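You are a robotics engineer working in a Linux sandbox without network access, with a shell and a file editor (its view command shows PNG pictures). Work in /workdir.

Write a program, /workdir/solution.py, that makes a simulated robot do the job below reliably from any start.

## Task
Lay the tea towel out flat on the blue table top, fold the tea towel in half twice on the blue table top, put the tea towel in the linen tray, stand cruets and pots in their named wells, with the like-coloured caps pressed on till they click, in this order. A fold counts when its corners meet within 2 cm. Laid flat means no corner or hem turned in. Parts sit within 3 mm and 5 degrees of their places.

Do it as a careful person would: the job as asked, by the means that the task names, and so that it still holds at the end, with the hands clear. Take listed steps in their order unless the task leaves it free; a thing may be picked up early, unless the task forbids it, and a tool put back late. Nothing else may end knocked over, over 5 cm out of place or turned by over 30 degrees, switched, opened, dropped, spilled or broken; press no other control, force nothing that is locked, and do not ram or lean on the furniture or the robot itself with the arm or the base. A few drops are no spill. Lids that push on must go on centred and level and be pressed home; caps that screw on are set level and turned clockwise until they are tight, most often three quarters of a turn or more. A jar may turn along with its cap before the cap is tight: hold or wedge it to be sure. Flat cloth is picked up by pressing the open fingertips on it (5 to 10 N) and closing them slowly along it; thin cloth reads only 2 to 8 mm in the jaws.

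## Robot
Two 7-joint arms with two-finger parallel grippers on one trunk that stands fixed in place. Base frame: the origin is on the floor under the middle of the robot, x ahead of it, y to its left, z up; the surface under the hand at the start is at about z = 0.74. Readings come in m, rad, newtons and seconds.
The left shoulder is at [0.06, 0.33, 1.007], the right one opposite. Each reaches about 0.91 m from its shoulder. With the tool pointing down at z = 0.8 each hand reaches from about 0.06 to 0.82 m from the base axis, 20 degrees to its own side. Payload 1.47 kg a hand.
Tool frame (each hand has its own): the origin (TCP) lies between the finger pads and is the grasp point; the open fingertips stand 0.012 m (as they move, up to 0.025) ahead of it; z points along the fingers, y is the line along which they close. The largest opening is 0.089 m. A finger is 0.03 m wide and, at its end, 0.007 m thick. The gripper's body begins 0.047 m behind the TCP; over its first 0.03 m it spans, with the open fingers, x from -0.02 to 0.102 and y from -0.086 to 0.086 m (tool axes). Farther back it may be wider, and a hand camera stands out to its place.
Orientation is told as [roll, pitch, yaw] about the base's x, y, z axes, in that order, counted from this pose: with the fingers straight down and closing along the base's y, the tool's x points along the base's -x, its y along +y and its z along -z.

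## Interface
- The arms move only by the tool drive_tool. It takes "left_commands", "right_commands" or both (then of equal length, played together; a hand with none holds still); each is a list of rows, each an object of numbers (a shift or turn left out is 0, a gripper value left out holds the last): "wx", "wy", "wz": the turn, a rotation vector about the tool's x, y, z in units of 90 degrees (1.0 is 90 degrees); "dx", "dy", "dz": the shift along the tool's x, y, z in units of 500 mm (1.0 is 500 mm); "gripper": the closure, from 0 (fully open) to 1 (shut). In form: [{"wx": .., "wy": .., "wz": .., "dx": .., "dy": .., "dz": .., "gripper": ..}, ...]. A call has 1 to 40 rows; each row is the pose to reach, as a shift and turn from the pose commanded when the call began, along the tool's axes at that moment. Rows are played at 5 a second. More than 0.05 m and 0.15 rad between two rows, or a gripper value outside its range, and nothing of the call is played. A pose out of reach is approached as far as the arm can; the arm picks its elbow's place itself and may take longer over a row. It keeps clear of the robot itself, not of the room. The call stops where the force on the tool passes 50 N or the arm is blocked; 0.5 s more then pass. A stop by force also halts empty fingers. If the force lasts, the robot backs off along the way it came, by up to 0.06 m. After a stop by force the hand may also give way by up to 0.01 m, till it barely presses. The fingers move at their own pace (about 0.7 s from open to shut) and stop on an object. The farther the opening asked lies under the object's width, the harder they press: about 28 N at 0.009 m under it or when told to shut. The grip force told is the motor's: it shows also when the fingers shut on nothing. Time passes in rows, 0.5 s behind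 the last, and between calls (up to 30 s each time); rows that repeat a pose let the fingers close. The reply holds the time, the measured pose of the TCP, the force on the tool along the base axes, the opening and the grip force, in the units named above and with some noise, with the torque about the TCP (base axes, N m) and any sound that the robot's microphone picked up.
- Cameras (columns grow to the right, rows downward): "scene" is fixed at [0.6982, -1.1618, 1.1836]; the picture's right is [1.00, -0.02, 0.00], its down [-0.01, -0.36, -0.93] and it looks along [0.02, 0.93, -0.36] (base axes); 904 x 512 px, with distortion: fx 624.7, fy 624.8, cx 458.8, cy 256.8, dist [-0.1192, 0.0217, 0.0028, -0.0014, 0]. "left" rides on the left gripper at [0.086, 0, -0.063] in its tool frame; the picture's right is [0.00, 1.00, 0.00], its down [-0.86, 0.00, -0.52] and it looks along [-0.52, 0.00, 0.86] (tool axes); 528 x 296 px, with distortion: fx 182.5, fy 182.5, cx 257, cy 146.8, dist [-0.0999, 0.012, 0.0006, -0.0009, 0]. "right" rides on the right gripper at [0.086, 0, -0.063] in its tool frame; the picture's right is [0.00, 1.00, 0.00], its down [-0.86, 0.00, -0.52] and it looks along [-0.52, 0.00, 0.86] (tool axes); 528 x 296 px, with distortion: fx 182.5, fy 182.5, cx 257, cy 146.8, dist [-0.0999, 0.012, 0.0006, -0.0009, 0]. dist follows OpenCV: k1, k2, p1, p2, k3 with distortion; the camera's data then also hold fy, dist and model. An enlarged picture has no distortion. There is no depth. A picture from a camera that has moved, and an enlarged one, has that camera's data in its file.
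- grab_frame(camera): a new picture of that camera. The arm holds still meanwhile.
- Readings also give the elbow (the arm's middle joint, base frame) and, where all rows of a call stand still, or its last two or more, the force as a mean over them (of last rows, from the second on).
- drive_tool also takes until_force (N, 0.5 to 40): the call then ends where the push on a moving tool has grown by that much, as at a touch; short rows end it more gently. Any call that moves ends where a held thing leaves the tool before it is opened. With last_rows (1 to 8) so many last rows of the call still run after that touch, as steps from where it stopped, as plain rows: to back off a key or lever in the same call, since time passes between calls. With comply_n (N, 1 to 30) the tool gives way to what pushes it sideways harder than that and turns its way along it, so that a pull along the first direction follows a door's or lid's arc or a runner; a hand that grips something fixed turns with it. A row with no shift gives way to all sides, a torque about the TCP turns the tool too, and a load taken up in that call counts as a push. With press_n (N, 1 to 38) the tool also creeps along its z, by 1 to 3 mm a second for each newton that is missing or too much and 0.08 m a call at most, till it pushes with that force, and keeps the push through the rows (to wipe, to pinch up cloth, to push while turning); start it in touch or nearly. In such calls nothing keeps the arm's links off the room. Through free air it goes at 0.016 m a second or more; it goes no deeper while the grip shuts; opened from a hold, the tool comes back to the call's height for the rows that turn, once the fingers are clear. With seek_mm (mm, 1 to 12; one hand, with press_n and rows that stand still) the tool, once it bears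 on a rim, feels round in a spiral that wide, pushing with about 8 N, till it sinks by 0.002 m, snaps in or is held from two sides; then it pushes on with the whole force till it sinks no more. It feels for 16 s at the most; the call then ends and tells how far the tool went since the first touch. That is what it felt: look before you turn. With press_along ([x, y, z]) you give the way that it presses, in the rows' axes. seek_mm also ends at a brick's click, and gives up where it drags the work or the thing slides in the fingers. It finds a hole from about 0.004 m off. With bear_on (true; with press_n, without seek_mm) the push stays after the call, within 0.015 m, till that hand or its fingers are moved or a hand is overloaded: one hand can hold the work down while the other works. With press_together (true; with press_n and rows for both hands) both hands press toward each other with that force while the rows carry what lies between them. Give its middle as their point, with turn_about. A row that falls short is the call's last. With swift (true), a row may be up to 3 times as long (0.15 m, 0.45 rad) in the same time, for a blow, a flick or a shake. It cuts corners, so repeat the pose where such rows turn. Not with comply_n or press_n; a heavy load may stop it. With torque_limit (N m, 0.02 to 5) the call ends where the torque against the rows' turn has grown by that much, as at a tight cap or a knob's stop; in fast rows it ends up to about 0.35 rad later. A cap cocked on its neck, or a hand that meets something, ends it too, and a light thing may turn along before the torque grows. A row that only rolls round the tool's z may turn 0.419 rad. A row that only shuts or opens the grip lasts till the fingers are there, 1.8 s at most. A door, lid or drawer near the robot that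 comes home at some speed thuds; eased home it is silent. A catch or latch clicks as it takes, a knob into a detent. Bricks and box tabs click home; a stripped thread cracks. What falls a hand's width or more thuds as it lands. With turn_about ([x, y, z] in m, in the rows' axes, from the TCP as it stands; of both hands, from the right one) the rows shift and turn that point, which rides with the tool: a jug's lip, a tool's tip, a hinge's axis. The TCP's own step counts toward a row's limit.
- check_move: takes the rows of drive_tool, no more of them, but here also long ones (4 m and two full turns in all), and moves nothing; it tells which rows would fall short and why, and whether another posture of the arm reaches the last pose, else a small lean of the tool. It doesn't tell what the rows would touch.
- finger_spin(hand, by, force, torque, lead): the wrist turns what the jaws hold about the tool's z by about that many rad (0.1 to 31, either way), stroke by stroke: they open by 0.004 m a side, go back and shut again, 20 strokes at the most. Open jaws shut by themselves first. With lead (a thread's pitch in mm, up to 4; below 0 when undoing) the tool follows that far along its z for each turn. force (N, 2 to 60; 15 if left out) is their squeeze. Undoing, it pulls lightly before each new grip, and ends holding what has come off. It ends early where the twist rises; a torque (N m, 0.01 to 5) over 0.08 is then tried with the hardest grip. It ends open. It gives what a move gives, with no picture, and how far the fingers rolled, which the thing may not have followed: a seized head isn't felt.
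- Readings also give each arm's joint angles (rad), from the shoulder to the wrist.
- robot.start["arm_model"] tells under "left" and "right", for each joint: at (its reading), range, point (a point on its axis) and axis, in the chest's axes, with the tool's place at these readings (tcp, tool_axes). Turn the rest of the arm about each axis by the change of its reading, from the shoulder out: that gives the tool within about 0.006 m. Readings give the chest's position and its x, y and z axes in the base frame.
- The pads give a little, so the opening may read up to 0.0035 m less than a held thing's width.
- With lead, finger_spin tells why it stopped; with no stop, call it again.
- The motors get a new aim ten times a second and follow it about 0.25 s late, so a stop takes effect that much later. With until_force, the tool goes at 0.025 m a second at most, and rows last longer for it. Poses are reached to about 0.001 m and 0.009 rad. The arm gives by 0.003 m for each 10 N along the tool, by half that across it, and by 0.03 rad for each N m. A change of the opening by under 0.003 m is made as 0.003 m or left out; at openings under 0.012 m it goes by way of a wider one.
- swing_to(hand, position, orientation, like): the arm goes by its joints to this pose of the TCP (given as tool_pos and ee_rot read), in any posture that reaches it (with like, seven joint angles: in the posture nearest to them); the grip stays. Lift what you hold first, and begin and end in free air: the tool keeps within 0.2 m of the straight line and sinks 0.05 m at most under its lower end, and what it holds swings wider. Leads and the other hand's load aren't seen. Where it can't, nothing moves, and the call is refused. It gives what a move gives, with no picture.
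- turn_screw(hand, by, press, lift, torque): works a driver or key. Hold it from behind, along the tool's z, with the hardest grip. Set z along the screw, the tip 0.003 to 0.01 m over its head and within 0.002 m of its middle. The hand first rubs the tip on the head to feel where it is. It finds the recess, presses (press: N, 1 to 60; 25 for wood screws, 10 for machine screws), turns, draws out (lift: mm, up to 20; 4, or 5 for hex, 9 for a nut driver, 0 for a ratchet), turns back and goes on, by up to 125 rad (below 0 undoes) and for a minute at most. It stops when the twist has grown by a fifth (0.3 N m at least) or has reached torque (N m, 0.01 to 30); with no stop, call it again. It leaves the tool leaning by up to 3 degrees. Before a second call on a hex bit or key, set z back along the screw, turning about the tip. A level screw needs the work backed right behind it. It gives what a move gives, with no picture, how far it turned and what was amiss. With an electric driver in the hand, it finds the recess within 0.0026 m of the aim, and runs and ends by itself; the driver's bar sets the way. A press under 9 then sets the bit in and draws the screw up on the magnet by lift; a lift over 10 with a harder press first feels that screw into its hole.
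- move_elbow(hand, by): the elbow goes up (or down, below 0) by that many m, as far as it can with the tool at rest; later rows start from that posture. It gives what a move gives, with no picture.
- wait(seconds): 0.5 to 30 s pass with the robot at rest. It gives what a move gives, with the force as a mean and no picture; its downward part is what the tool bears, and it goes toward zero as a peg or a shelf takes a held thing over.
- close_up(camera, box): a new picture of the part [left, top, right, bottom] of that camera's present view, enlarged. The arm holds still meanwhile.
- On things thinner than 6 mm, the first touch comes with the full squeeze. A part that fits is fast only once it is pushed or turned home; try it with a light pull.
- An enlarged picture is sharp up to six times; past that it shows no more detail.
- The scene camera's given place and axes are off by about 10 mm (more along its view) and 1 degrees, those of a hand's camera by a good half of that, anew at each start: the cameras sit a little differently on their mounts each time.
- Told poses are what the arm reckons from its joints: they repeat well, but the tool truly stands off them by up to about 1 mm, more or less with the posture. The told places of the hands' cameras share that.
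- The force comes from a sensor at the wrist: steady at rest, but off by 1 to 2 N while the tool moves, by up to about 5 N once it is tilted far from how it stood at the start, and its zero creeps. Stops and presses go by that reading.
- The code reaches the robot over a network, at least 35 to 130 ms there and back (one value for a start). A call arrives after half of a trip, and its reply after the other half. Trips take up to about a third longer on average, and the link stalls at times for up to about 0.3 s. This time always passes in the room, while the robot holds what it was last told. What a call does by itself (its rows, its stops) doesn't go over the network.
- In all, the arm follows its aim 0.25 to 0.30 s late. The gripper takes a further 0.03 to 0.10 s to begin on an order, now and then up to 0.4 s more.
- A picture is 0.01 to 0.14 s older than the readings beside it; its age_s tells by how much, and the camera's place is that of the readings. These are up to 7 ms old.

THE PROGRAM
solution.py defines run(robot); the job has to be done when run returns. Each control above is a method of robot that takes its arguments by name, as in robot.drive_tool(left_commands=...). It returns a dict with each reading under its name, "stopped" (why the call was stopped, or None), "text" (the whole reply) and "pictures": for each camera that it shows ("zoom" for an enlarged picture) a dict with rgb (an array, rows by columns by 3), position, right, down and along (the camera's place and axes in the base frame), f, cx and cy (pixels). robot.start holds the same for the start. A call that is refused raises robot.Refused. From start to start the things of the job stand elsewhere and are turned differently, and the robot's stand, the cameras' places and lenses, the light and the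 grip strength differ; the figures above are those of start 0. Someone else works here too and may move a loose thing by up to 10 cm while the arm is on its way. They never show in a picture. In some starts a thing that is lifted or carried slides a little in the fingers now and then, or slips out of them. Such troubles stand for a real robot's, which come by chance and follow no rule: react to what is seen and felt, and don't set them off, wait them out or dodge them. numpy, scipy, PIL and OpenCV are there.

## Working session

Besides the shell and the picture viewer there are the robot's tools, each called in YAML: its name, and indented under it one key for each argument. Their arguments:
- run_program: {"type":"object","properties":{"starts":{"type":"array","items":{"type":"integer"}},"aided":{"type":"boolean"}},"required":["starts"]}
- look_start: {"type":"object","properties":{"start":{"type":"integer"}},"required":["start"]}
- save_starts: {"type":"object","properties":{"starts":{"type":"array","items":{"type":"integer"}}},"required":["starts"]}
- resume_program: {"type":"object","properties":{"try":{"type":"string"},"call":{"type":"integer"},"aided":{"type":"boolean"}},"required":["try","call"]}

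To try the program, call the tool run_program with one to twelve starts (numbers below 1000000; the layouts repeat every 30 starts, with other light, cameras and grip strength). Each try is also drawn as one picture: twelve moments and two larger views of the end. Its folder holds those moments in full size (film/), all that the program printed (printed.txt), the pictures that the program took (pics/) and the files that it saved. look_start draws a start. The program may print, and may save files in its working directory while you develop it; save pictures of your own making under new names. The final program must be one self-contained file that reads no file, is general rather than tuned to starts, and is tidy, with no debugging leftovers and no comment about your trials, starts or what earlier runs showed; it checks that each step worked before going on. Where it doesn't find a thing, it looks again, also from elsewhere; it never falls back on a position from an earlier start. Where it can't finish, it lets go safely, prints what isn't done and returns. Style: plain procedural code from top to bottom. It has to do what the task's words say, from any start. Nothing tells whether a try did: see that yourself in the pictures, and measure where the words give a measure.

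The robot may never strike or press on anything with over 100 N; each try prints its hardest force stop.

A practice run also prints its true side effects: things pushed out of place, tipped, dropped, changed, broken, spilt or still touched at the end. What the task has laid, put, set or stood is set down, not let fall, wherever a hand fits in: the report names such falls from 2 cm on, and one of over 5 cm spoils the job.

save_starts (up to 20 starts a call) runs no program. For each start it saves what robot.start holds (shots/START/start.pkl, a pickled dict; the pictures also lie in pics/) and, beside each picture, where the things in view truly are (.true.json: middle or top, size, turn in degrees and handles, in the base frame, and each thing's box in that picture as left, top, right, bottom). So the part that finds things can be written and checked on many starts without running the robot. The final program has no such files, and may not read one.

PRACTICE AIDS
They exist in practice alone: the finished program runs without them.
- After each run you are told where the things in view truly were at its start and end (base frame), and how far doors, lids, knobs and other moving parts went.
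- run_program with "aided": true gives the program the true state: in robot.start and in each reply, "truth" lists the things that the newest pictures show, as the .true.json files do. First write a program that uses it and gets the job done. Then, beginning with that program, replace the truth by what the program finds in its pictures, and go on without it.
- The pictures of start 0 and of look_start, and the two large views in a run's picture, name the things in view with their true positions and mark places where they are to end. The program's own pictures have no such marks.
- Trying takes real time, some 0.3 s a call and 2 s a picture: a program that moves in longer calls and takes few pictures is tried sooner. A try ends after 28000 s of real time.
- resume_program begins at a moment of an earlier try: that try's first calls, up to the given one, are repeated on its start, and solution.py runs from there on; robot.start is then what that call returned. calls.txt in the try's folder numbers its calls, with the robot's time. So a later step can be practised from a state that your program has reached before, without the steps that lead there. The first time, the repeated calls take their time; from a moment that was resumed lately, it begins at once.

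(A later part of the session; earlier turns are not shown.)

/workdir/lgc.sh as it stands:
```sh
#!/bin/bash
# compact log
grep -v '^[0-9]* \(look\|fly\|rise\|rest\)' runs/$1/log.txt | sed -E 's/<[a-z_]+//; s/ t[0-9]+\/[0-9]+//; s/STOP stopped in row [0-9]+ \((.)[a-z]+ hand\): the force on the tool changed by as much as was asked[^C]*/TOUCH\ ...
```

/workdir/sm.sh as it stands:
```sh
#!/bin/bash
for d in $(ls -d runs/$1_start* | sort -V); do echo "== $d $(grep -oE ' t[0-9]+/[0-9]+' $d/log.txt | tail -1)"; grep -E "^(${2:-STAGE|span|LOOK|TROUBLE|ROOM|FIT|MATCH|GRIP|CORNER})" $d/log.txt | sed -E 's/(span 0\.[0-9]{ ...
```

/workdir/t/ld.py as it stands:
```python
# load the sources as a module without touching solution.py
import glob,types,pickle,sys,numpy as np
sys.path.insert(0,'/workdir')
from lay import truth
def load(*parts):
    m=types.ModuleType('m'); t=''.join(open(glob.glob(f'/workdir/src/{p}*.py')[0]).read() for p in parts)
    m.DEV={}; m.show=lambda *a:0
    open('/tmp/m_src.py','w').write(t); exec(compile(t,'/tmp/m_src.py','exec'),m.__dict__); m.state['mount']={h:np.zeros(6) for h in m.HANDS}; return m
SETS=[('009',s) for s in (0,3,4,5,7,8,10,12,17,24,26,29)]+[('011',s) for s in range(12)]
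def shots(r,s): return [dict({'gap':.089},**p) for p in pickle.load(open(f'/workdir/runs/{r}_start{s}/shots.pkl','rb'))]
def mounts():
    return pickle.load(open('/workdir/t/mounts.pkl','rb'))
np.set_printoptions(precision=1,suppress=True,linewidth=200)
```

```bash
cd /workdir && for s in 2 4; do grep BAY runs/036_start$s/log.txt | cut -c1-60; ./lgc.sh 036_start$s 230 | sed -n '/STAGE fold1/,$p' | grep -v "^FIT\|turn_left"; done; cat tops.py
```

```text
BAY (array([0.356, 0.   ]), 0) [ 0.331 -0.55 ] (array([0.632
STAGE fold1
133 pinch L[573,123,768] F[1,0,0] g80.1/0 R[572,-125,767] F[0,0,0] g80.1/0 C[[450,-150,1],[450,155,1],[-21,154,1],[-21,-163,3]] o0.97
134 pinch L[575,121,766] F[0,0,8] g3.6/9 R[576,-124,766] F[-1,0,8] g4.1/9 C[[410,-167,1],[423,148,1],[13,154,1],[16,-162,3]] o0.85
135 squeeze L[574,121,767] F[1,-1,3] g3.2/28 R[575,-124,766] F[0,1,3] g3.2/28 C[[409,-168,1],[423,147,1],[13,154,1],[16,-162,3]] o0.85
GRIP [0.0032, 0.0032]
136 trail L[514,122,1012] F[0,0,0] g3.2/29 R[514,-123,1012] F[0,0,0] g3.2/28 C[[157,-171,55],[156,134,39],[160,151,38],[142,-153,40]] o0.07
137 trail L[281,121,933] F[0,0,0] g3.2/28 R[281,-121,934] F[0,0,0] g3.2/28 C[[-79,-171,-23],[-83,136,-39],[-80,152,-41],[-96,-152,-37]] o0.07
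139 trail L[565,121,778] F[0,0,0] g3.2/28 R[565,-123,777] F[0,0,0] g3.2/28 C[[21,-173,1],[9,145,1],[8,156,1],[5,-159,3]] o0.46
140 open_ahead L[615,120,778] F[0,-1,0] g59.7/0 R[615,-124,778] F[0,0,0] g59.7/0 C[[20,-173,1],[9,145,1],[8,156,1],[4,-159,3]] o0.50
LOOK [[20, -173], [9, 145], [8, 156], [4, -159]] 0.5
MATCH [[16, -14], [1, -11]] max 329
STAGE turn
LOOK [[322, -102], [3, -104], [-8, -105], [306, -117]] 0.49
MATCH [[16, 15], [11, 1]] max 330
STAGE fold2
157 pinch L[514,81,768] F[0,0,0] g80.1/0 R[507,-77,768] F[0,0,0] g80.4/0 C[[322,-102,1],[3,-104,1],[-8,-105,1],[306,-117,2]] o0.49
158 pinch L[516,80,767] F[1,0,10] g3.6/6 R[510,-75,767] F[1,1,10] g4.4/12 C[[293,-106,1],[38,-110,3],[49,-121,1],[274,-120,3]] o0.40
159 squeeze L[515,80,767] F[1,-2,5] g3.2/28 R[508,-75,768] F[1,2,4] g4.1/28 C[[291,-107,1],[36,-110,3],[47,-121,1],[272,-121,3]] o0.40
GRIP [0.0032, 0.0041]
160 trail L[471,81,934] F[0,-1,0] g3.2/28 R[467,-74,934] F[0,1,0] g4.1/28 C[[114,-97,25],[91,-108,47],[99,-130,75],[120,-106,47]] o0.09
161 trail L[280,77,856] F[0,-1,0] g3.2/28 R[280,-76,856] F[0,0,0] g4.1/28 C[[-67,-100,-52],[-87,-112,-31],[-81,-134,-2],[-61,-108,-30]] o0.09
163 trail L[489,75,778] F[0,0,2] g3.2/28 R[488,-77,778] F[-1,0,2] g4.1/28 C[[-7,-96,1],[9,-111,6],[30,-131,1],[19,-113,1]] o0.22
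164 open_ahead L[538,76,777] F[0,0,0] g60.4/0 R[538,-77,777] F[0,0,0] g60.0/0 C[[-7,-97,1],[11,-111,7],[30,-129,1],[19,-114,1]] o0.27
LOOK [[-7, -97], [10, -111], [30, -129], [19, -114]] 0.27
MATCH [[-26, 17], [-20, 18]] max 49
STAGE tray
172 pinch L[439,78,768] F[0,0,0] g70.0/0 C[[-7,-97,1],[10,-111,7],[30,-129,1],[19,-114,1]] o0.27
173 pinch L[442,77,768] F[1,2,11] g5.6/15 C[[-6,-73,1],[11,-87,7],[31,-104,1],[19,-91,1]] o0.22
174 squeeze L[441,77,768] F[1,0,5] g4.8/28 C[[-6,-74,1],[11,-87,7],[31,-104,1],[19,-92,1]] o0.22
GRIP 0.0048
175 put_in_tray L[522,396,966] F[0,0,0] g4.8/28 C[[187,479,41],[160,473,37],[158,465,22],[188,432,9]] o0.06
177 put_in_tray L[683,381,790] F[0,0,0] g4.8/28 C[[216,483,6],[191,469,8],[156,460,6],[190,435,6]] o0.22
178 open_ahead L[707,378,790] F[0,-1,0] g49.6/0 C[[216,483,6],[191,469,8],[156,460,6],[190,435,6]] o0.25
MATCH [[26, 48], [35, 9]] max 64
BAY (array([0.362, 0.   ]), 0) [ 0.337 -0.598] (array([0.515
STAGE fold1
204 pinch L[589,115,768] F[0,0,1] g79.9/0 R[604,-132,768] F[0,0,0] g79.9/0 C[[-10,138,1],[2,-176,4],[464,-145,1],[437,140,1]] o0.98
205 pinch L[591,114,766] F[-1,0,9] g4.3/9 R[607,-131,767] F[1,0,7] g4.3/7 C[[41,151,1],[40,-164,4],[434,-160,1],[423,144,1]] o0.83
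206 squeeze L[590,114,766] F[1,-1,3] g4.3/8 R[606,-131,767] F[1,0,4] g4.3/7 C[[41,151,1],[40,-164,4],[433,-160,1],[423,144,1]] o0.83
GRIP [0.0043, 0.0043]
207 trail L[530,109,1011] F[0,0,0] g4.1/8 R[544,-132,1011] F[0,1,0] g4.3/7 C[[178,166,68],[192,-145,41],[169,-165,59],[170,118,54]] o0.09
208 trail L[288,121,933] F[0,0,0] g4.1/9 R[287,-122,932] F[0,1,0] g4.3/7 C[[-80,178,-11],[-73,-134,-38],[-94,-155,-19],[-89,130,-24]] o0.08
210 trail L[571,119,778] F[0,0,0] g4.3/9 R[571,-121,778] F[0,1,0] g4.3/7 C[[24,170,6],[1,-138,3],[24,-169,3],[22,125,28]] o0.47
211 open_ahead L[621,120,778] F[0,0,0] g60.3/0 R[622,-121,778] F[0,0,0] g59.6/0 C[[28,172,19],[7,-140,4],[26,-169,2],[25,122,29]] o0.50
LOOK [[27, 172], [7, -140], [26, -169], [25, 122]] 0.5
MATCH [[2, 50], [-19, 29]] max 341
STAGE turn
LOOK [[-13, -90], [293, -119], [324, -102], [32, -96]] 0.49
MATCH [[-45, 6], [-31, -17]] max 337
STAGE fold2
228 pinch L[516,80,768] F[0,0,1] g79.7/0 R[514,-75,767] F[0,0,0] g79.7/0 C[[-13,-90,1],[293,-119,4],[324,-102,2],[32,-96,24]] o0.49
229 pinch L[520,78,766] F[-1,0,10] g3.6/10 R[516,-73,767] F[0,1,10] g4.3/9 C[[19,-88,17],[257,-119,6],[293,-105,3],[68,-91,28]] o0.39
230 squeeze L[519,78,767] F[1,-2,6] g3.6/10 R[516,-73,767] F[2,2,4] g4.3/8 C[[17,-87,15],[257,-119,5],[292,-105,3],[66,-92,28]] o0.39
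GRIP [0.0036, 0.0043]
231 trail L[473,80,936] F[0,0,0] g3.6/10 R[471,-72,936] F[1,0,0] g4.1/8 C[[99,-95,32],[123,-114,68],[131,-110,38],[95,-105,56]] o0.10
232 trail L[287,74,859] F[0,-1,0] g3.6/10 R[287,-75,859] F[0,1,0] g4.1/8 C[[-81,-99,-45],[-59,-114,-10],[-52,-113,-40],[-85,-109,-21]] o0.09
234 trail L[496,73,778] F[0,0,2] g3.6/11 R[496,-75,778] F[0,1,0] g4.1/8 C[[-5,-101,7],[41,-120,1],[2,-113,1],[14,-116,13]] o0.22
235 open_ahead L[546,74,777] F[0,0,1] g60.1/0 R[545,-74,778] F[0,0,0] g59.6/0 C[[1,-99,15],[40,-120,1],[2,-113,1],[20,-114,20]] o0.27
LOOK [[0, -99], [40, -120], [2, -113], [20, -114]] 0.27
MATCH [[-20, 15], [38, -7]] max 45
STAGE tray
243 pinch L[448,76,769] F[0,0,1] g70.0/0 C[[0,-99,14],[40,-120,1],[2,-113,1],[20,-114,19]] o0.27
244 pinch L[451,74,768] F[0,2,13] g11.2/24 C[[3,-71,14],[40,-94,1],[4,-86,1],[21,-87,19]] o0.21
245 squeeze L[450,74,768] F[0,0,6] g7.1/25 C[[2,-69,12],[41,-94,1],[4,-85,1],[21,-85,18]] o0.21
GRIP 0.0071
246 put_in_tray L[405,343,960] F[0,0,0] g6.9/23 C[[11,431,55],[46,388,16],[49,431,37],[14,410,36]] o0.05
248 put_in_tray L[566,334,791] F[0,0,0] g6.9/23 C[[76,432,20],[68,391,6],[95,432,6],[61,407,22]] o0.19
249 open_ahead L[591,333,791] F[0,0,0] g50.0/0 C[[75,432,21],[68,391,6],[95,432,6],[61,407,22]] o0.23
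MATCH [[14, 25], [-27, -41]] max 49
# tops.py run starts last : overhead shots, rectified, with true corners
import sys,pickle,numpy as np,cv2
sys.path.insert(0,'/workdir/t')
from ld import load
m=load(10,20,30,35,40); rows=[]; last=int(sys.argv[3]); W=int(sys.argv[4]) if len(sys.argv)>4 else 380
for s in sys.argv[2].split(','):
    S=[p for p in pickle.load(open(f'runs/{sys.argv[1]}_start{s}/shots.pkl','rb')) if p.get('tag') in ('top','tray')]; row=[]
    m.state['mount']=next(p for p in S if 'mount' in p)['mount']
    for p in S[-last:]:
        c=np.array(next(t for t in p['truth'] if t['name']=='tea towel')['own_corners']); mid=np.array(next(t for t in p['truth'] if t['name']=='tea towel')['centre'][:2])
        r=0.28 if np.ptp(c[:,0])>0.4 else 0.2 if np.ptp(c[:,:2],axis=0).max()>0.2 else 0.16; cell=2*r/W
        im=m.flatten(p,p['rgb'],mid,r,cell,0.004)[0][:W,:W,::-1].astype(float); im=np.clip(im*min(2.2,215/np.percentile(im,97)),0,255).astype(np.uint8).copy()
        for i,k in enumerate(c):
            q=(int((mid[1]+r-k[1])/cell),int((mid[0]+r-k[0])/cell)); cv2.circle(im,q,2,(0,255,255),1); cv2.putText(im,str(i),q,0,0.4,(0,255,255))
        cv2.putText(im,s,(3,15),0,0.6,(0,255,0),2); row.append(im)
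    while len(row)<last: row.append(np.zeros((W,W,3),np.uint8))
    rows.append(np.hstack(row))
if last==1:
    while len(rows)%4: rows.append(rows[0]*0)
    rows=[np.hstack(rows[i:i+4]) for i in range(0,len(rows),4)]
cv2.imwrite('v.png',np.vstack(rows))
```

```bash
cd /workdir && python3 tops.py 036 2,4,8 4
```

```text
(no output)
```

View /workdir/v.png

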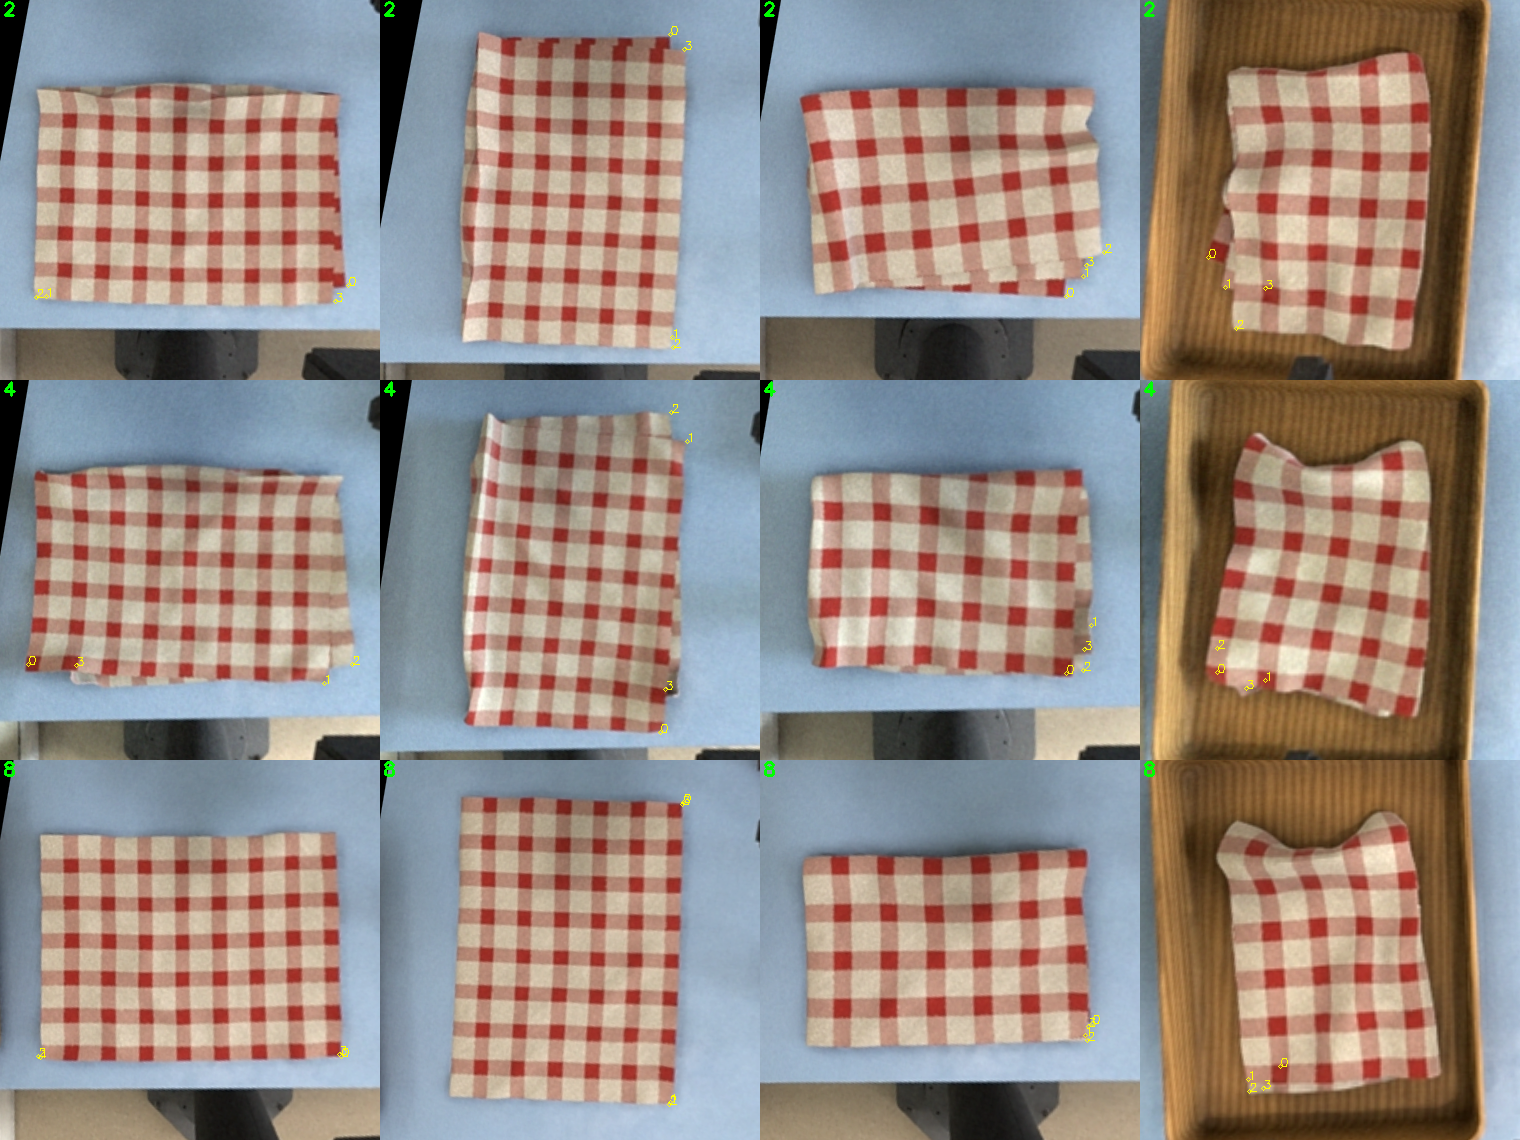

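```bash
cd /workdir && grep -H -B3 -A2 "^SLIP" runs/0{19,20,21,22,36}_start*/log.txt | sed -E 's/runs\///; s/\/log.txt//; s/ t[0-9]+\/[0-9]+//' | cut -c1-250 | grep -v "rise<\|set_gap<bring" | head -90; ls runs | grep -E "^0(18|19|20|21|22)" | tr '\n' ' '
```

```text
020_start17-67 pick<bring R[589,-254,815] F[0,0,0] g45.6/0
020_start17-68 set_gap<pick R[589,-254,815] F[0,-1,0] g42.0/26
020_start17-69 bring<move_on_table R[589,-253,865] F[0,0,0] g31.7/0 STOP stopped in row 6 (right hand): the held thing left the tool; the commanded pose is now the
020_start17:SLIP vinegar cruet 0.0317 [ 0.589 -0.253  0.865] [ 0.589 -0.254  0.905]
--
020_start5-55 pick<bring R[297,-152,816] F[0,0,0] g46.0/0
020_start5-56 set_gap<pick R[297,-152,816] F[0,0,0] g41.3/24
020_start5-57 bring<move_on_table R[298,-152,866] F[0,0,0] g32.0/0 STOP stopped in row 6 (right hand): the held thing left the tool; the commanded pose is now the
020_start5:SLIP vinegar cruet 0.032 [ 0.298 -0.152  0.866] [ 0.297 -0.152  0.866]
--
022_start26-130 set_gap<pick R[322,-368,772] F[0,0,0] g27.0/19
022_start26-131 bring<put_cap_on R[321,-368,903] F[0,0,0] g27.0/19
022_start26-132 bring<put_cap_on R[405,-346,902] F[0,0,0] g16.7/0 STOP stopped in row 6 (right hand): the held thing left the tool; the commanded pose is now the !!heard: thud
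022_start26:SLIP purple cap 0.0167 [ 0.405 -0.346  0.902] [ 0.322 -0.368  0.903]
022_start26-TRUTH slip woo[534,-344,752]/0 oil[503,-302,798]/0 vin[569,-304,798]/0 sal[500,-373,777]/0 pep[568,-374,777]/0 gre[503,-302,847]/0 pur[425,-461,750]/180
--
022_start5-58 set_gap<pick R[468,-351,796] F[0,0,0] g36.0/25
022_start5-59 bring<stand_in_well R[469,-351,839] F[0,0,-1] g36.0/25
022_start5-60 bring<stand_in_well R[626,-366,838] F[0,0,0] g26.0/0 STOP stopped in row 6 (right hand): the held thing left the tool; the commanded pose is now the
022_start5:SLIP salt pot 0.026 [ 0.626 -0.366  0.838] [ 0.468 -0.351  0.838]
--
022_start5-126 pick<bring R[492,-226,769] F[0,-1,0] g30.7/0
022_start5-127 set_gap<pick R[492,-226,769] F[0,0,0] g26.7/25
022_start5-128 bring<put_cap_on R[493,-226,875] F[0,0,0] g16.8/0 STOP stopped in row 10 (right hand): the held thing left the tool; the commanded pose is now th
022_start5:SLIP green cap 0.0168 [ 0.493 -0.226  0.875] [ 0.492 -0.226  0.901]
--
036_start5-56 set_gap<pick R[299,-152,814] F[0,0,0] g41.3/24
036_start5-57 bring<move_on_table R[298,-152,865] F[0,0,-1] g41.3/24
036_start5-58 bring<move_on_table R[382,-340,863] F[0,0,0] g32.0/0 STOP stopped in row 7 (right hand): the held thing left the tool; the commanded pose is now the
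036_start5:SLIP vinegar cruet 0.032 [ 0.382 -0.34   0.863] [ 0.299 -0.151  0.864]
018_start0 018_start10 018_start12 018_start17 018_start26 018_start5 019_start26 020_start0 020_start10 020_start12 020_start17 020_start26 020_start5 021_start12 022_start0 022_start10 022_start12 022_start17 022_start26 022_start5 
```

```bash
cd /workdir && cat pm.py; ls runs/022_start5/pics | grep png | tail -32 | tr '\n' ' '; echo; ls runs/036_start5/pics | grep png | sed -n 28,60p | tr '\n' ' '
```

```text
import sys,cv2,numpy as np,glob
# pm.py run cols width [pattern] [last] : montage of a run's pictures
fs=sorted(glob.glob(f'runs/{sys.argv[1]}/pics/*{sys.argv[4] if len(sys.argv)>4 else ""}*.png'))
if len(sys.argv)>5: fs=eval('fs['+sys.argv[5]+']')
cols,w=int(sys.argv[2]),int(sys.argv[3]); h=w*9//16; ims=[]
for f in fs:
    im=cv2.imread(f); s=min(w/im.shape[1],h/im.shape[0]); im=cv2.resize(im,None,fx=s,fy=s,interpolation=cv2.INTER_AREA)[:h,:w]
    im=np.clip(im.astype(float)*min(2.2,205/np.percentile(im,95)),0,255).astype(np.uint8)
    o=np.zeros((h,w,3),np.uint8); o[:im.shape[0],:im.shape[1]]=im; cv2.putText(o,f.split('/')[-1][:-4],(3,12),0,0.45,(0,255,255),1); ims.append(o)
while len(ims)%cols: ims.append(np.zeros_like(ims[0]))
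cv2.imwrite('v.png',np.vstack([np.hstack(ims[i:i+cols]) for i in range(0,len(ims),cols)]))
032_zoom.png 034_zoom.png 039_zoom.png 040_zoom.png 041_zoom.png 043_zoom.png 044_zoom.png 045_zoom.png 048_zoom.png 049_zoom.png 050_zoom.png 055_left.png 059_zoom.png 061_zoom.png 064_zoom.png 075_right.png 077_zoom.png 078_right.png 082_zoom.png 097_zoom.png 100_zoom.png 115_zoom.png 117_zoom.png 131_zoom.png 133_zoom.png 146_zoom.png 148_zoom.png 157_right.png 159_zoom.png 160_right.png 164_zoom.png 193_zoom.png 
041_zoom.png 044_zoom.png 045_zoom.png 046_zoom.png 048_zoom.png 049_zoom.png 050_zoom.png 056_left.png 059_zoom.png 062_zoom.png 073_right.png 075_zoom.png 077_right.png 079_zoom.png 081_zoom.png 091_zoom.png 101_zoom.png 111_zoom.png 121_left.png 123_left.png 125_left.png 127_left.png 130_left.png 142_right.png 144_right.png 147_right.png 149_right.png 152_right.png 164_left.png 166_left.png 168_left.png 170_left.png 172_left.png 
```

```bash
cd /workdir && cat > mont.py <<'E'
import sys,cv2,numpy as np
# mont.py cols width files...
cols,w=int(sys.argv[1]),int(sys.argv[2]); h=w*2//3; ims=[]
for f in sys.argv[3:]:
    im=cv2.imread(f); s=min(w/im.shape[1],h/im.shape[0]); im=cv2.resize(im,None,fx=s,fy=s,interpolation=cv2.INTER_AREA)[:h,:w]
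    im=np.clip(im.astype(float)*min(2.2,205/np.percentile(im,95)),0,255).astype(np.uint8)
    o=np.zeros((h,w,3),np.uint8); o[:im.shape[0],:im.shape[1]]=im; cv2.putText(o,f.replace('runs/','').replace('pics/','')[:-4],(3,12),0,0.45,(0,255,255),1); ims.append(o)
while len(ims)%cols: ims.append(np.zeros_like(ims[0]))
cv2.imwrite('v.png',np.vstack([np.hstack(ims[i:i+cols]) for i in range(0,len(ims),cols)]))
E
ls runs/022_start26/pics | grep png | tail -8 | tr '\n' ' '; python3 mont.py 4 380 runs/022_start5/pics/{148_zoom,157_right,159_zoom,164_zoom,061_zoom,082_zoom}.png runs/036_start5/pics/{073_right,079_zoom,081_zoom}.png $(ls runs/022_start26/pics/*.png | tail -3); grep -h TRUTH runs/022_start{5,26}/log.txt runs/036_start5/log.txt
```

```text
132_zoom.png 149_zoom.png 151_zoom.png 160_right.png 163_zoom.png 164_right.png 167_zoom.png 201_zoom.png TRUTH slip woo[680,-360,752]/0 oil[326,-401,791]/0 vin[297,-152,791]/0 sal[565,-350,770]/0 pep[517,-95,770]/0 gre[491,-227,750]/0 pur[343,-222,750]/0
TRUTH slip woo[680,-360,752]/0 oil[661,-407,798]/0 vin[629,-349,798]/0 sal[722,-374,777]/0 pep[691,-316,777]/0 gre[558,-184,750]/180 pur[343,-222,750]/0
TRUTH trouble woo[680,-360,752]/0 oil[661,-405,799]/4 vin[630,-349,798]/0 sal[722,-374,777]/0 pep[691,-316,777]/0 gre[658,-401,860]/179 pur[343,-222,750]/0
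TRUTH slip woo[534,-344,752]/0 oil[503,-302,798]/0 vin[569,-304,798]/0 sal[500,-373,777]/0 pep[568,-374,777]/0 gre[503,-302,847]/0 pur[425,-461,750]/180
TRUTH trouble woo[535,-344,752]/0 oil[504,-302,798]/0 vin[567,-304,799]/3 sal[500,-372,777]/0 pep[568,-374,777]/0 gre[504,-302,847]/0 pur[566,-305,860]/177
TRUTH slip woo[679,-360,752]/0 oil[326,-401,791]/0 vin[357,-318,761]/90 sal[468,-351,770]/0 pep[517,-95,770]/0 gre[491,-227,750]/0 pur[343,-222,750]/0
```

View /workdir/v.png

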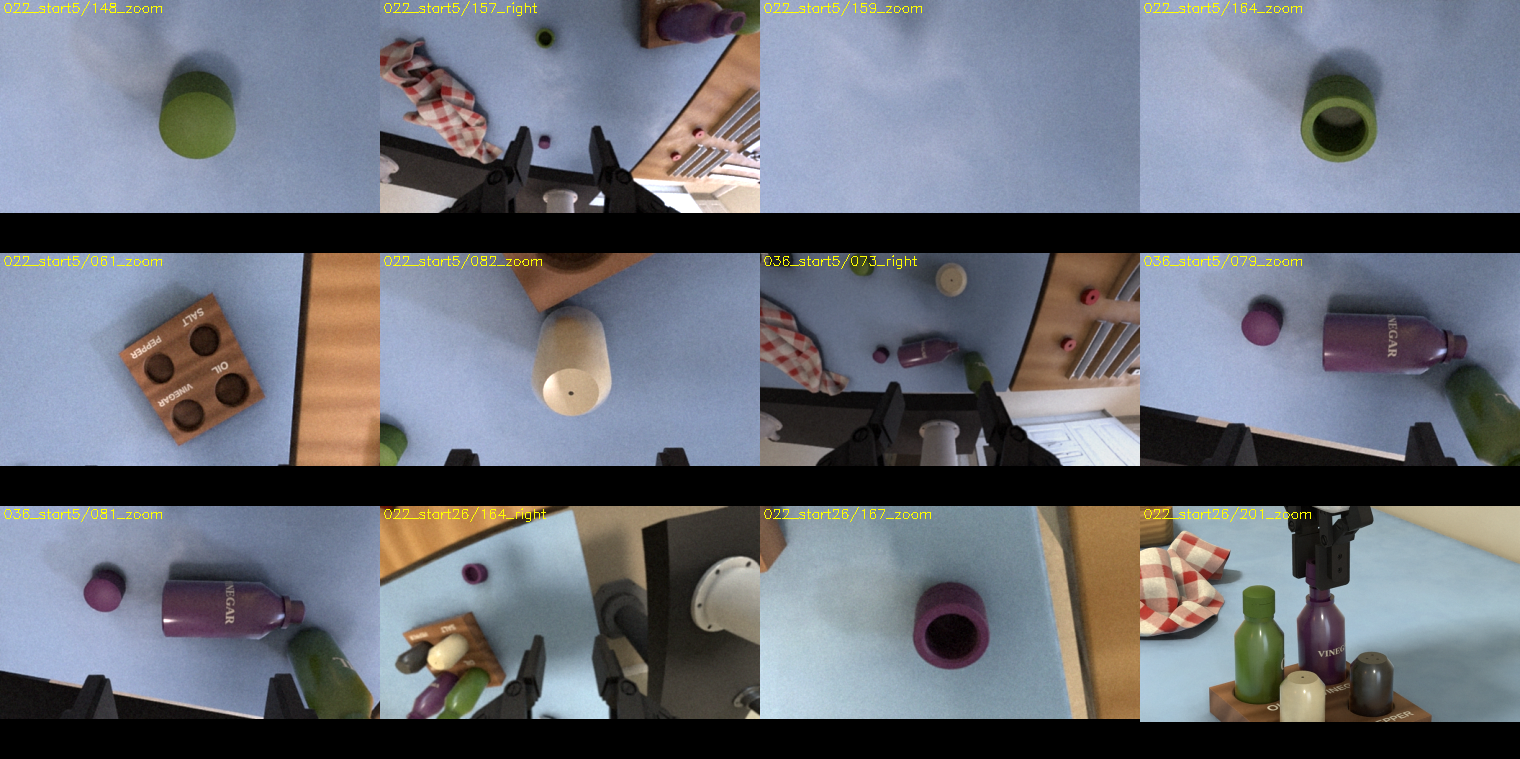

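```bash
cd /workdir && grep -H "^SEEN.*None" runs/*/log.txt | cut -c1-100; grep -H "^STAND" runs/02[0-2]*/log.txt | awk '{print $1,$2,$3,$4,$5,$6}' | sed 's/runs.//; s/.log.txt:STAND//' | tr '\n' ';' | cut -c1-1800; echo; ls runs/036_start5; grep -E "^(TOUCH|COMPLY|NUDGE|SEEK|PRESS|PLAN|NOT)" runs/022_start{0,10,26}/log.txt | cut -d/ -f2- | sed 's/.log.txt//' | cut -c1-110 | head -90
```

```text
runs/022_start26/log.txt:SEEN purple cap None
runs/022_start5/log.txt:SEEN salt pot None
runs/022_start5/log.txt:SEEN green cap None
runs/023_start9/log.txt:SEEN pepper pot None
runs/036_start5/log.txt:SEEN vinegar cruet None
020_start0 [ 1.3 -0.6] 0.52 -64.2;020_start0 [ 1.3 -0.7] 0.52 -64.2;020_start0 [ 1.8 -0.7] 0.52 -64.1;020_start0 [ 1.1 -0.7] 0.49 -66.4;020_start0 [ 1.1 -0.7] 0.45 -65.8;020_start10 [-0. 1.1] 0.5 -133.2 ;020_start10 [-0. 0.8] 0.49 -134.8 ;020_start10 [-0. 0.6] 0.49 -134.8 ;020_start10 [-0. 0.4] 0.45 -135.1 ;020_start10 [-0.2 0.3] 0.44 -135.3 ;020_start12 [1.4 0.1] 0.52 -87.0 ;020_start12 [1.2 0.4] 0.53 -87.2 ;020_start12 [ 1.2 -0.4] 0.53 -87.0;020_start12 [1.4 0.9] 0.48 -86.8 ;020_start12 [1.1 0.4] 0.46 -87.2 ;020_start17 [ 1.4 -0.1] 0.5 -165.5;020_start17 [ 1.2 -0.6] 0.5 -165.7;020_start17 [ 0.1 -0.1] 0.5 -166.6;020_start17 [ 0.2 -0.2] 0.46 -169.2;020_start17 [0.4 0.1] 0.42 -168.4 ;020_start17 [0.1 0.1] 0.41 -168.7 ;020_start17 [ 0.4 -0.4] 0.42 -168.5;020_start26 [0.6 0.3] 0.51 -1.5 ;020_start26 [1.1 0.3] 0.51 -1.7 ;020_start26 [0.9 0.5] 0.51 -1.7 ;020_start26 [1.3 0.7] 0.47 -1.5 ;020_start5 [0.7 0.5] 0.52 118.4 ;020_start5 [0.8 0.3] 0.52 118.5 ;020_start5 [1.2 0.3] 0.52 118.5 ;020_start5 [0.7 0.2] 0.5 118.5 ;020_start5 [0.7 0.3] 0.48 116.9 ;022_start0 [ 1.3 -0.7] 0.53 -64.2;022_start0 [ 1.3 -0.7] 0.53 -64.2;022_start0 [ 1.3 -1. ] 0.53;022_start0 [ 1.3 -0.8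] 0.49 -64.2;022_start0 [ 1.3 -1.2] 0.45 -64.5;022_start0 [ 0.6 -0.7] 0.45 -64.2;022_start0 [ 0.8 -1.2] 0.44 -64.2;022_start10 [0.1 0.8] 0.51 -133.3 ;022_start10 [0.4 1. ] 0.51 -133.3;022_start10 [0.1 1. ] 0.5 -133.3;022_start10 [0.2 0.8] 0.47 -133.7 ;022_start10 [-0.4 0.3] 0.44 -134.2 ;022_start10 [0.1 0.7] 0.42 -133.7 ;022_start10 [0.7 0.2] 0.41 -133.7 ;022_start12 [1.2 0.1] 0.53 -86.8 ;022_start12 [ 1.2 -0.1] 0.52 -86.8;022_start12 [1.7 0.6] 0.53 -86.8 ;022_start17 [0.8 0.3] 0.5 -165.3 ;022_start17 [0.3 0.5] 0.49 -165.7 ;022_start17 [ 0.8 -0.3] 0.49 -165.5;022_start17 [0.9 0.8] 0.47 -165.7 ;022_start17 [ 1.1 -0.5]

calls.txt
film
film.png
log.txt
o050.png
o092.png
o199.png
pics
printed.txt
shots.pkl
solution.py
022_start0:PLAN pepper pot 0 10.0 -30 10.0 0
022_start0:TOUCH -0.3
022_start0:PLAN salt pot 10 10.0 -30 10.0 -15
022_start0:TOUCH -0.0
022_start0:PLAN vinegar cruet 10 10.0 -15 10.0 0
022_start0:TOUCH 14.8
022_start0:COMPLY [-2.191 -0.275  0.275] [-0.3, -0.2, 0.5]
022_start0:PLAN oil cruet 10 10.0 -30 10.0 -30
022_start0:TOUCH 0.5
022_start0:PLAN green cap 10 10.0 0 8.0 0
022_start0:TOUCH 9.0
022_start0:COMPLY [ 0.503 -0.026  0.175] [-1.8, 0.7, 7.6]
022_start0:PRESS 21 True -0.8
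022_start0:PLAN purple cap 10 10.0 15 8.0 0
022_start0:TOUCH 9.7
022_start0:COMPLY [0.513 0.148 9.675] [-1.0, -0.2, 7.2]
022_start0:NUDGE [116.513  28.82 ] 1.7
022_start0:PRESS 21 True 0.4
022_start10:PLAN salt pot 20 10.0 -15 10.0 0
022_start10:TOUCH 0.4
022_start10:PLAN pepper pot 20 10.0 15 10.0 0
022_start10:TOUCH 0.2
022_start10:PLAN oil cruet 40 10.0 60 10.0 0
022_start10:TOUCH 0.4
022_start10:PLAN vinegar cruet 30 10.0 0 10.0 15
022_start10:TOUCH 0.2
022_start10:PLAN green cap 40 10.0 0 7.0 15
022_start10:TOUCH 1.5
022_start10:PRESS 21 True -1.1
022_start10:PLAN purple cap 30 9.0 75 8.0 0
022_start10:TOUCH 9.8
022_start10:COMPLY [ 0.795 -0.777  1.749] [0.3, -0.8, 5.5]
022_start10:PRESS 21 True -2.5
022_start26:PLAN pepper pot 0 10.0 0 10.0 0
022_start26:TOUCH 13.9
022_start26:COMPLY [ 1.168 -0.008  0.2  ] [-1.6, 0.4, 6.6]
022_start26:PLAN salt pot 0 10.0 0 10.0 0
022_start26:TOUCH 14.7
022_start26:COMPLY [-2.711 -0.318  0.6  ] [0.2, -0.2, -0.7]
022_start26:PLAN vinegar cruet 0 10.0 15 10.0 0
022_start26:TOUCH 3.8
022_start26:PLAN oil cruet 0 10.0 30 10.0 0
022_start26:TOUCH -0.1
022_start26:PLAN green cap 0 10.0 -30 8.0 30
022_start26:TOUCH 9.0
022_start26:COMPLY [-0.727 -0.497  4.2  ] [0.2, -0.1, 0.2]
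022_start26:PRESS 21 True -3.7
022_start26:PLAN purple cap 10 9.0 -105 8.0 0
022_start26:PLAN purple cap 10 9.0 -105 8.0 0
022_start26:PLAN purple cap 0 10.0 -15 8.0 0
022_start26:TOUCH 11.2
022_start26:COMPLY [ 1.293 -0.695 11.1  ] [-1.6, 0.0, 9.2]
022_start26:NUDGE [63.555  6.249] 11.3
022_start26:COMPLY [ 0.099 -0.412 11.3  ] [-0.9, 0.1, 7.9]
022_start26:NUDGE [ 12.133 -45.336] 11.3
022_start26:COMPLY [ 0.189  0.247 11.2  ] [-1.2, 0.6, 7.9]
022_start26:NUDGE [ -1.567 -25.157] 11.2
022_start26:COMPLY [ 0.263  0.644 11.1  ] [-1.5, 0.1, 8.1]
022_start26:NUDGE [-0.857 17.644] 11.2
022_start26:SEEK ['the right tool went since the first touch: [-0.0055, 0.0004, 0.001]'] [-5.379  0.446 12.3  
```

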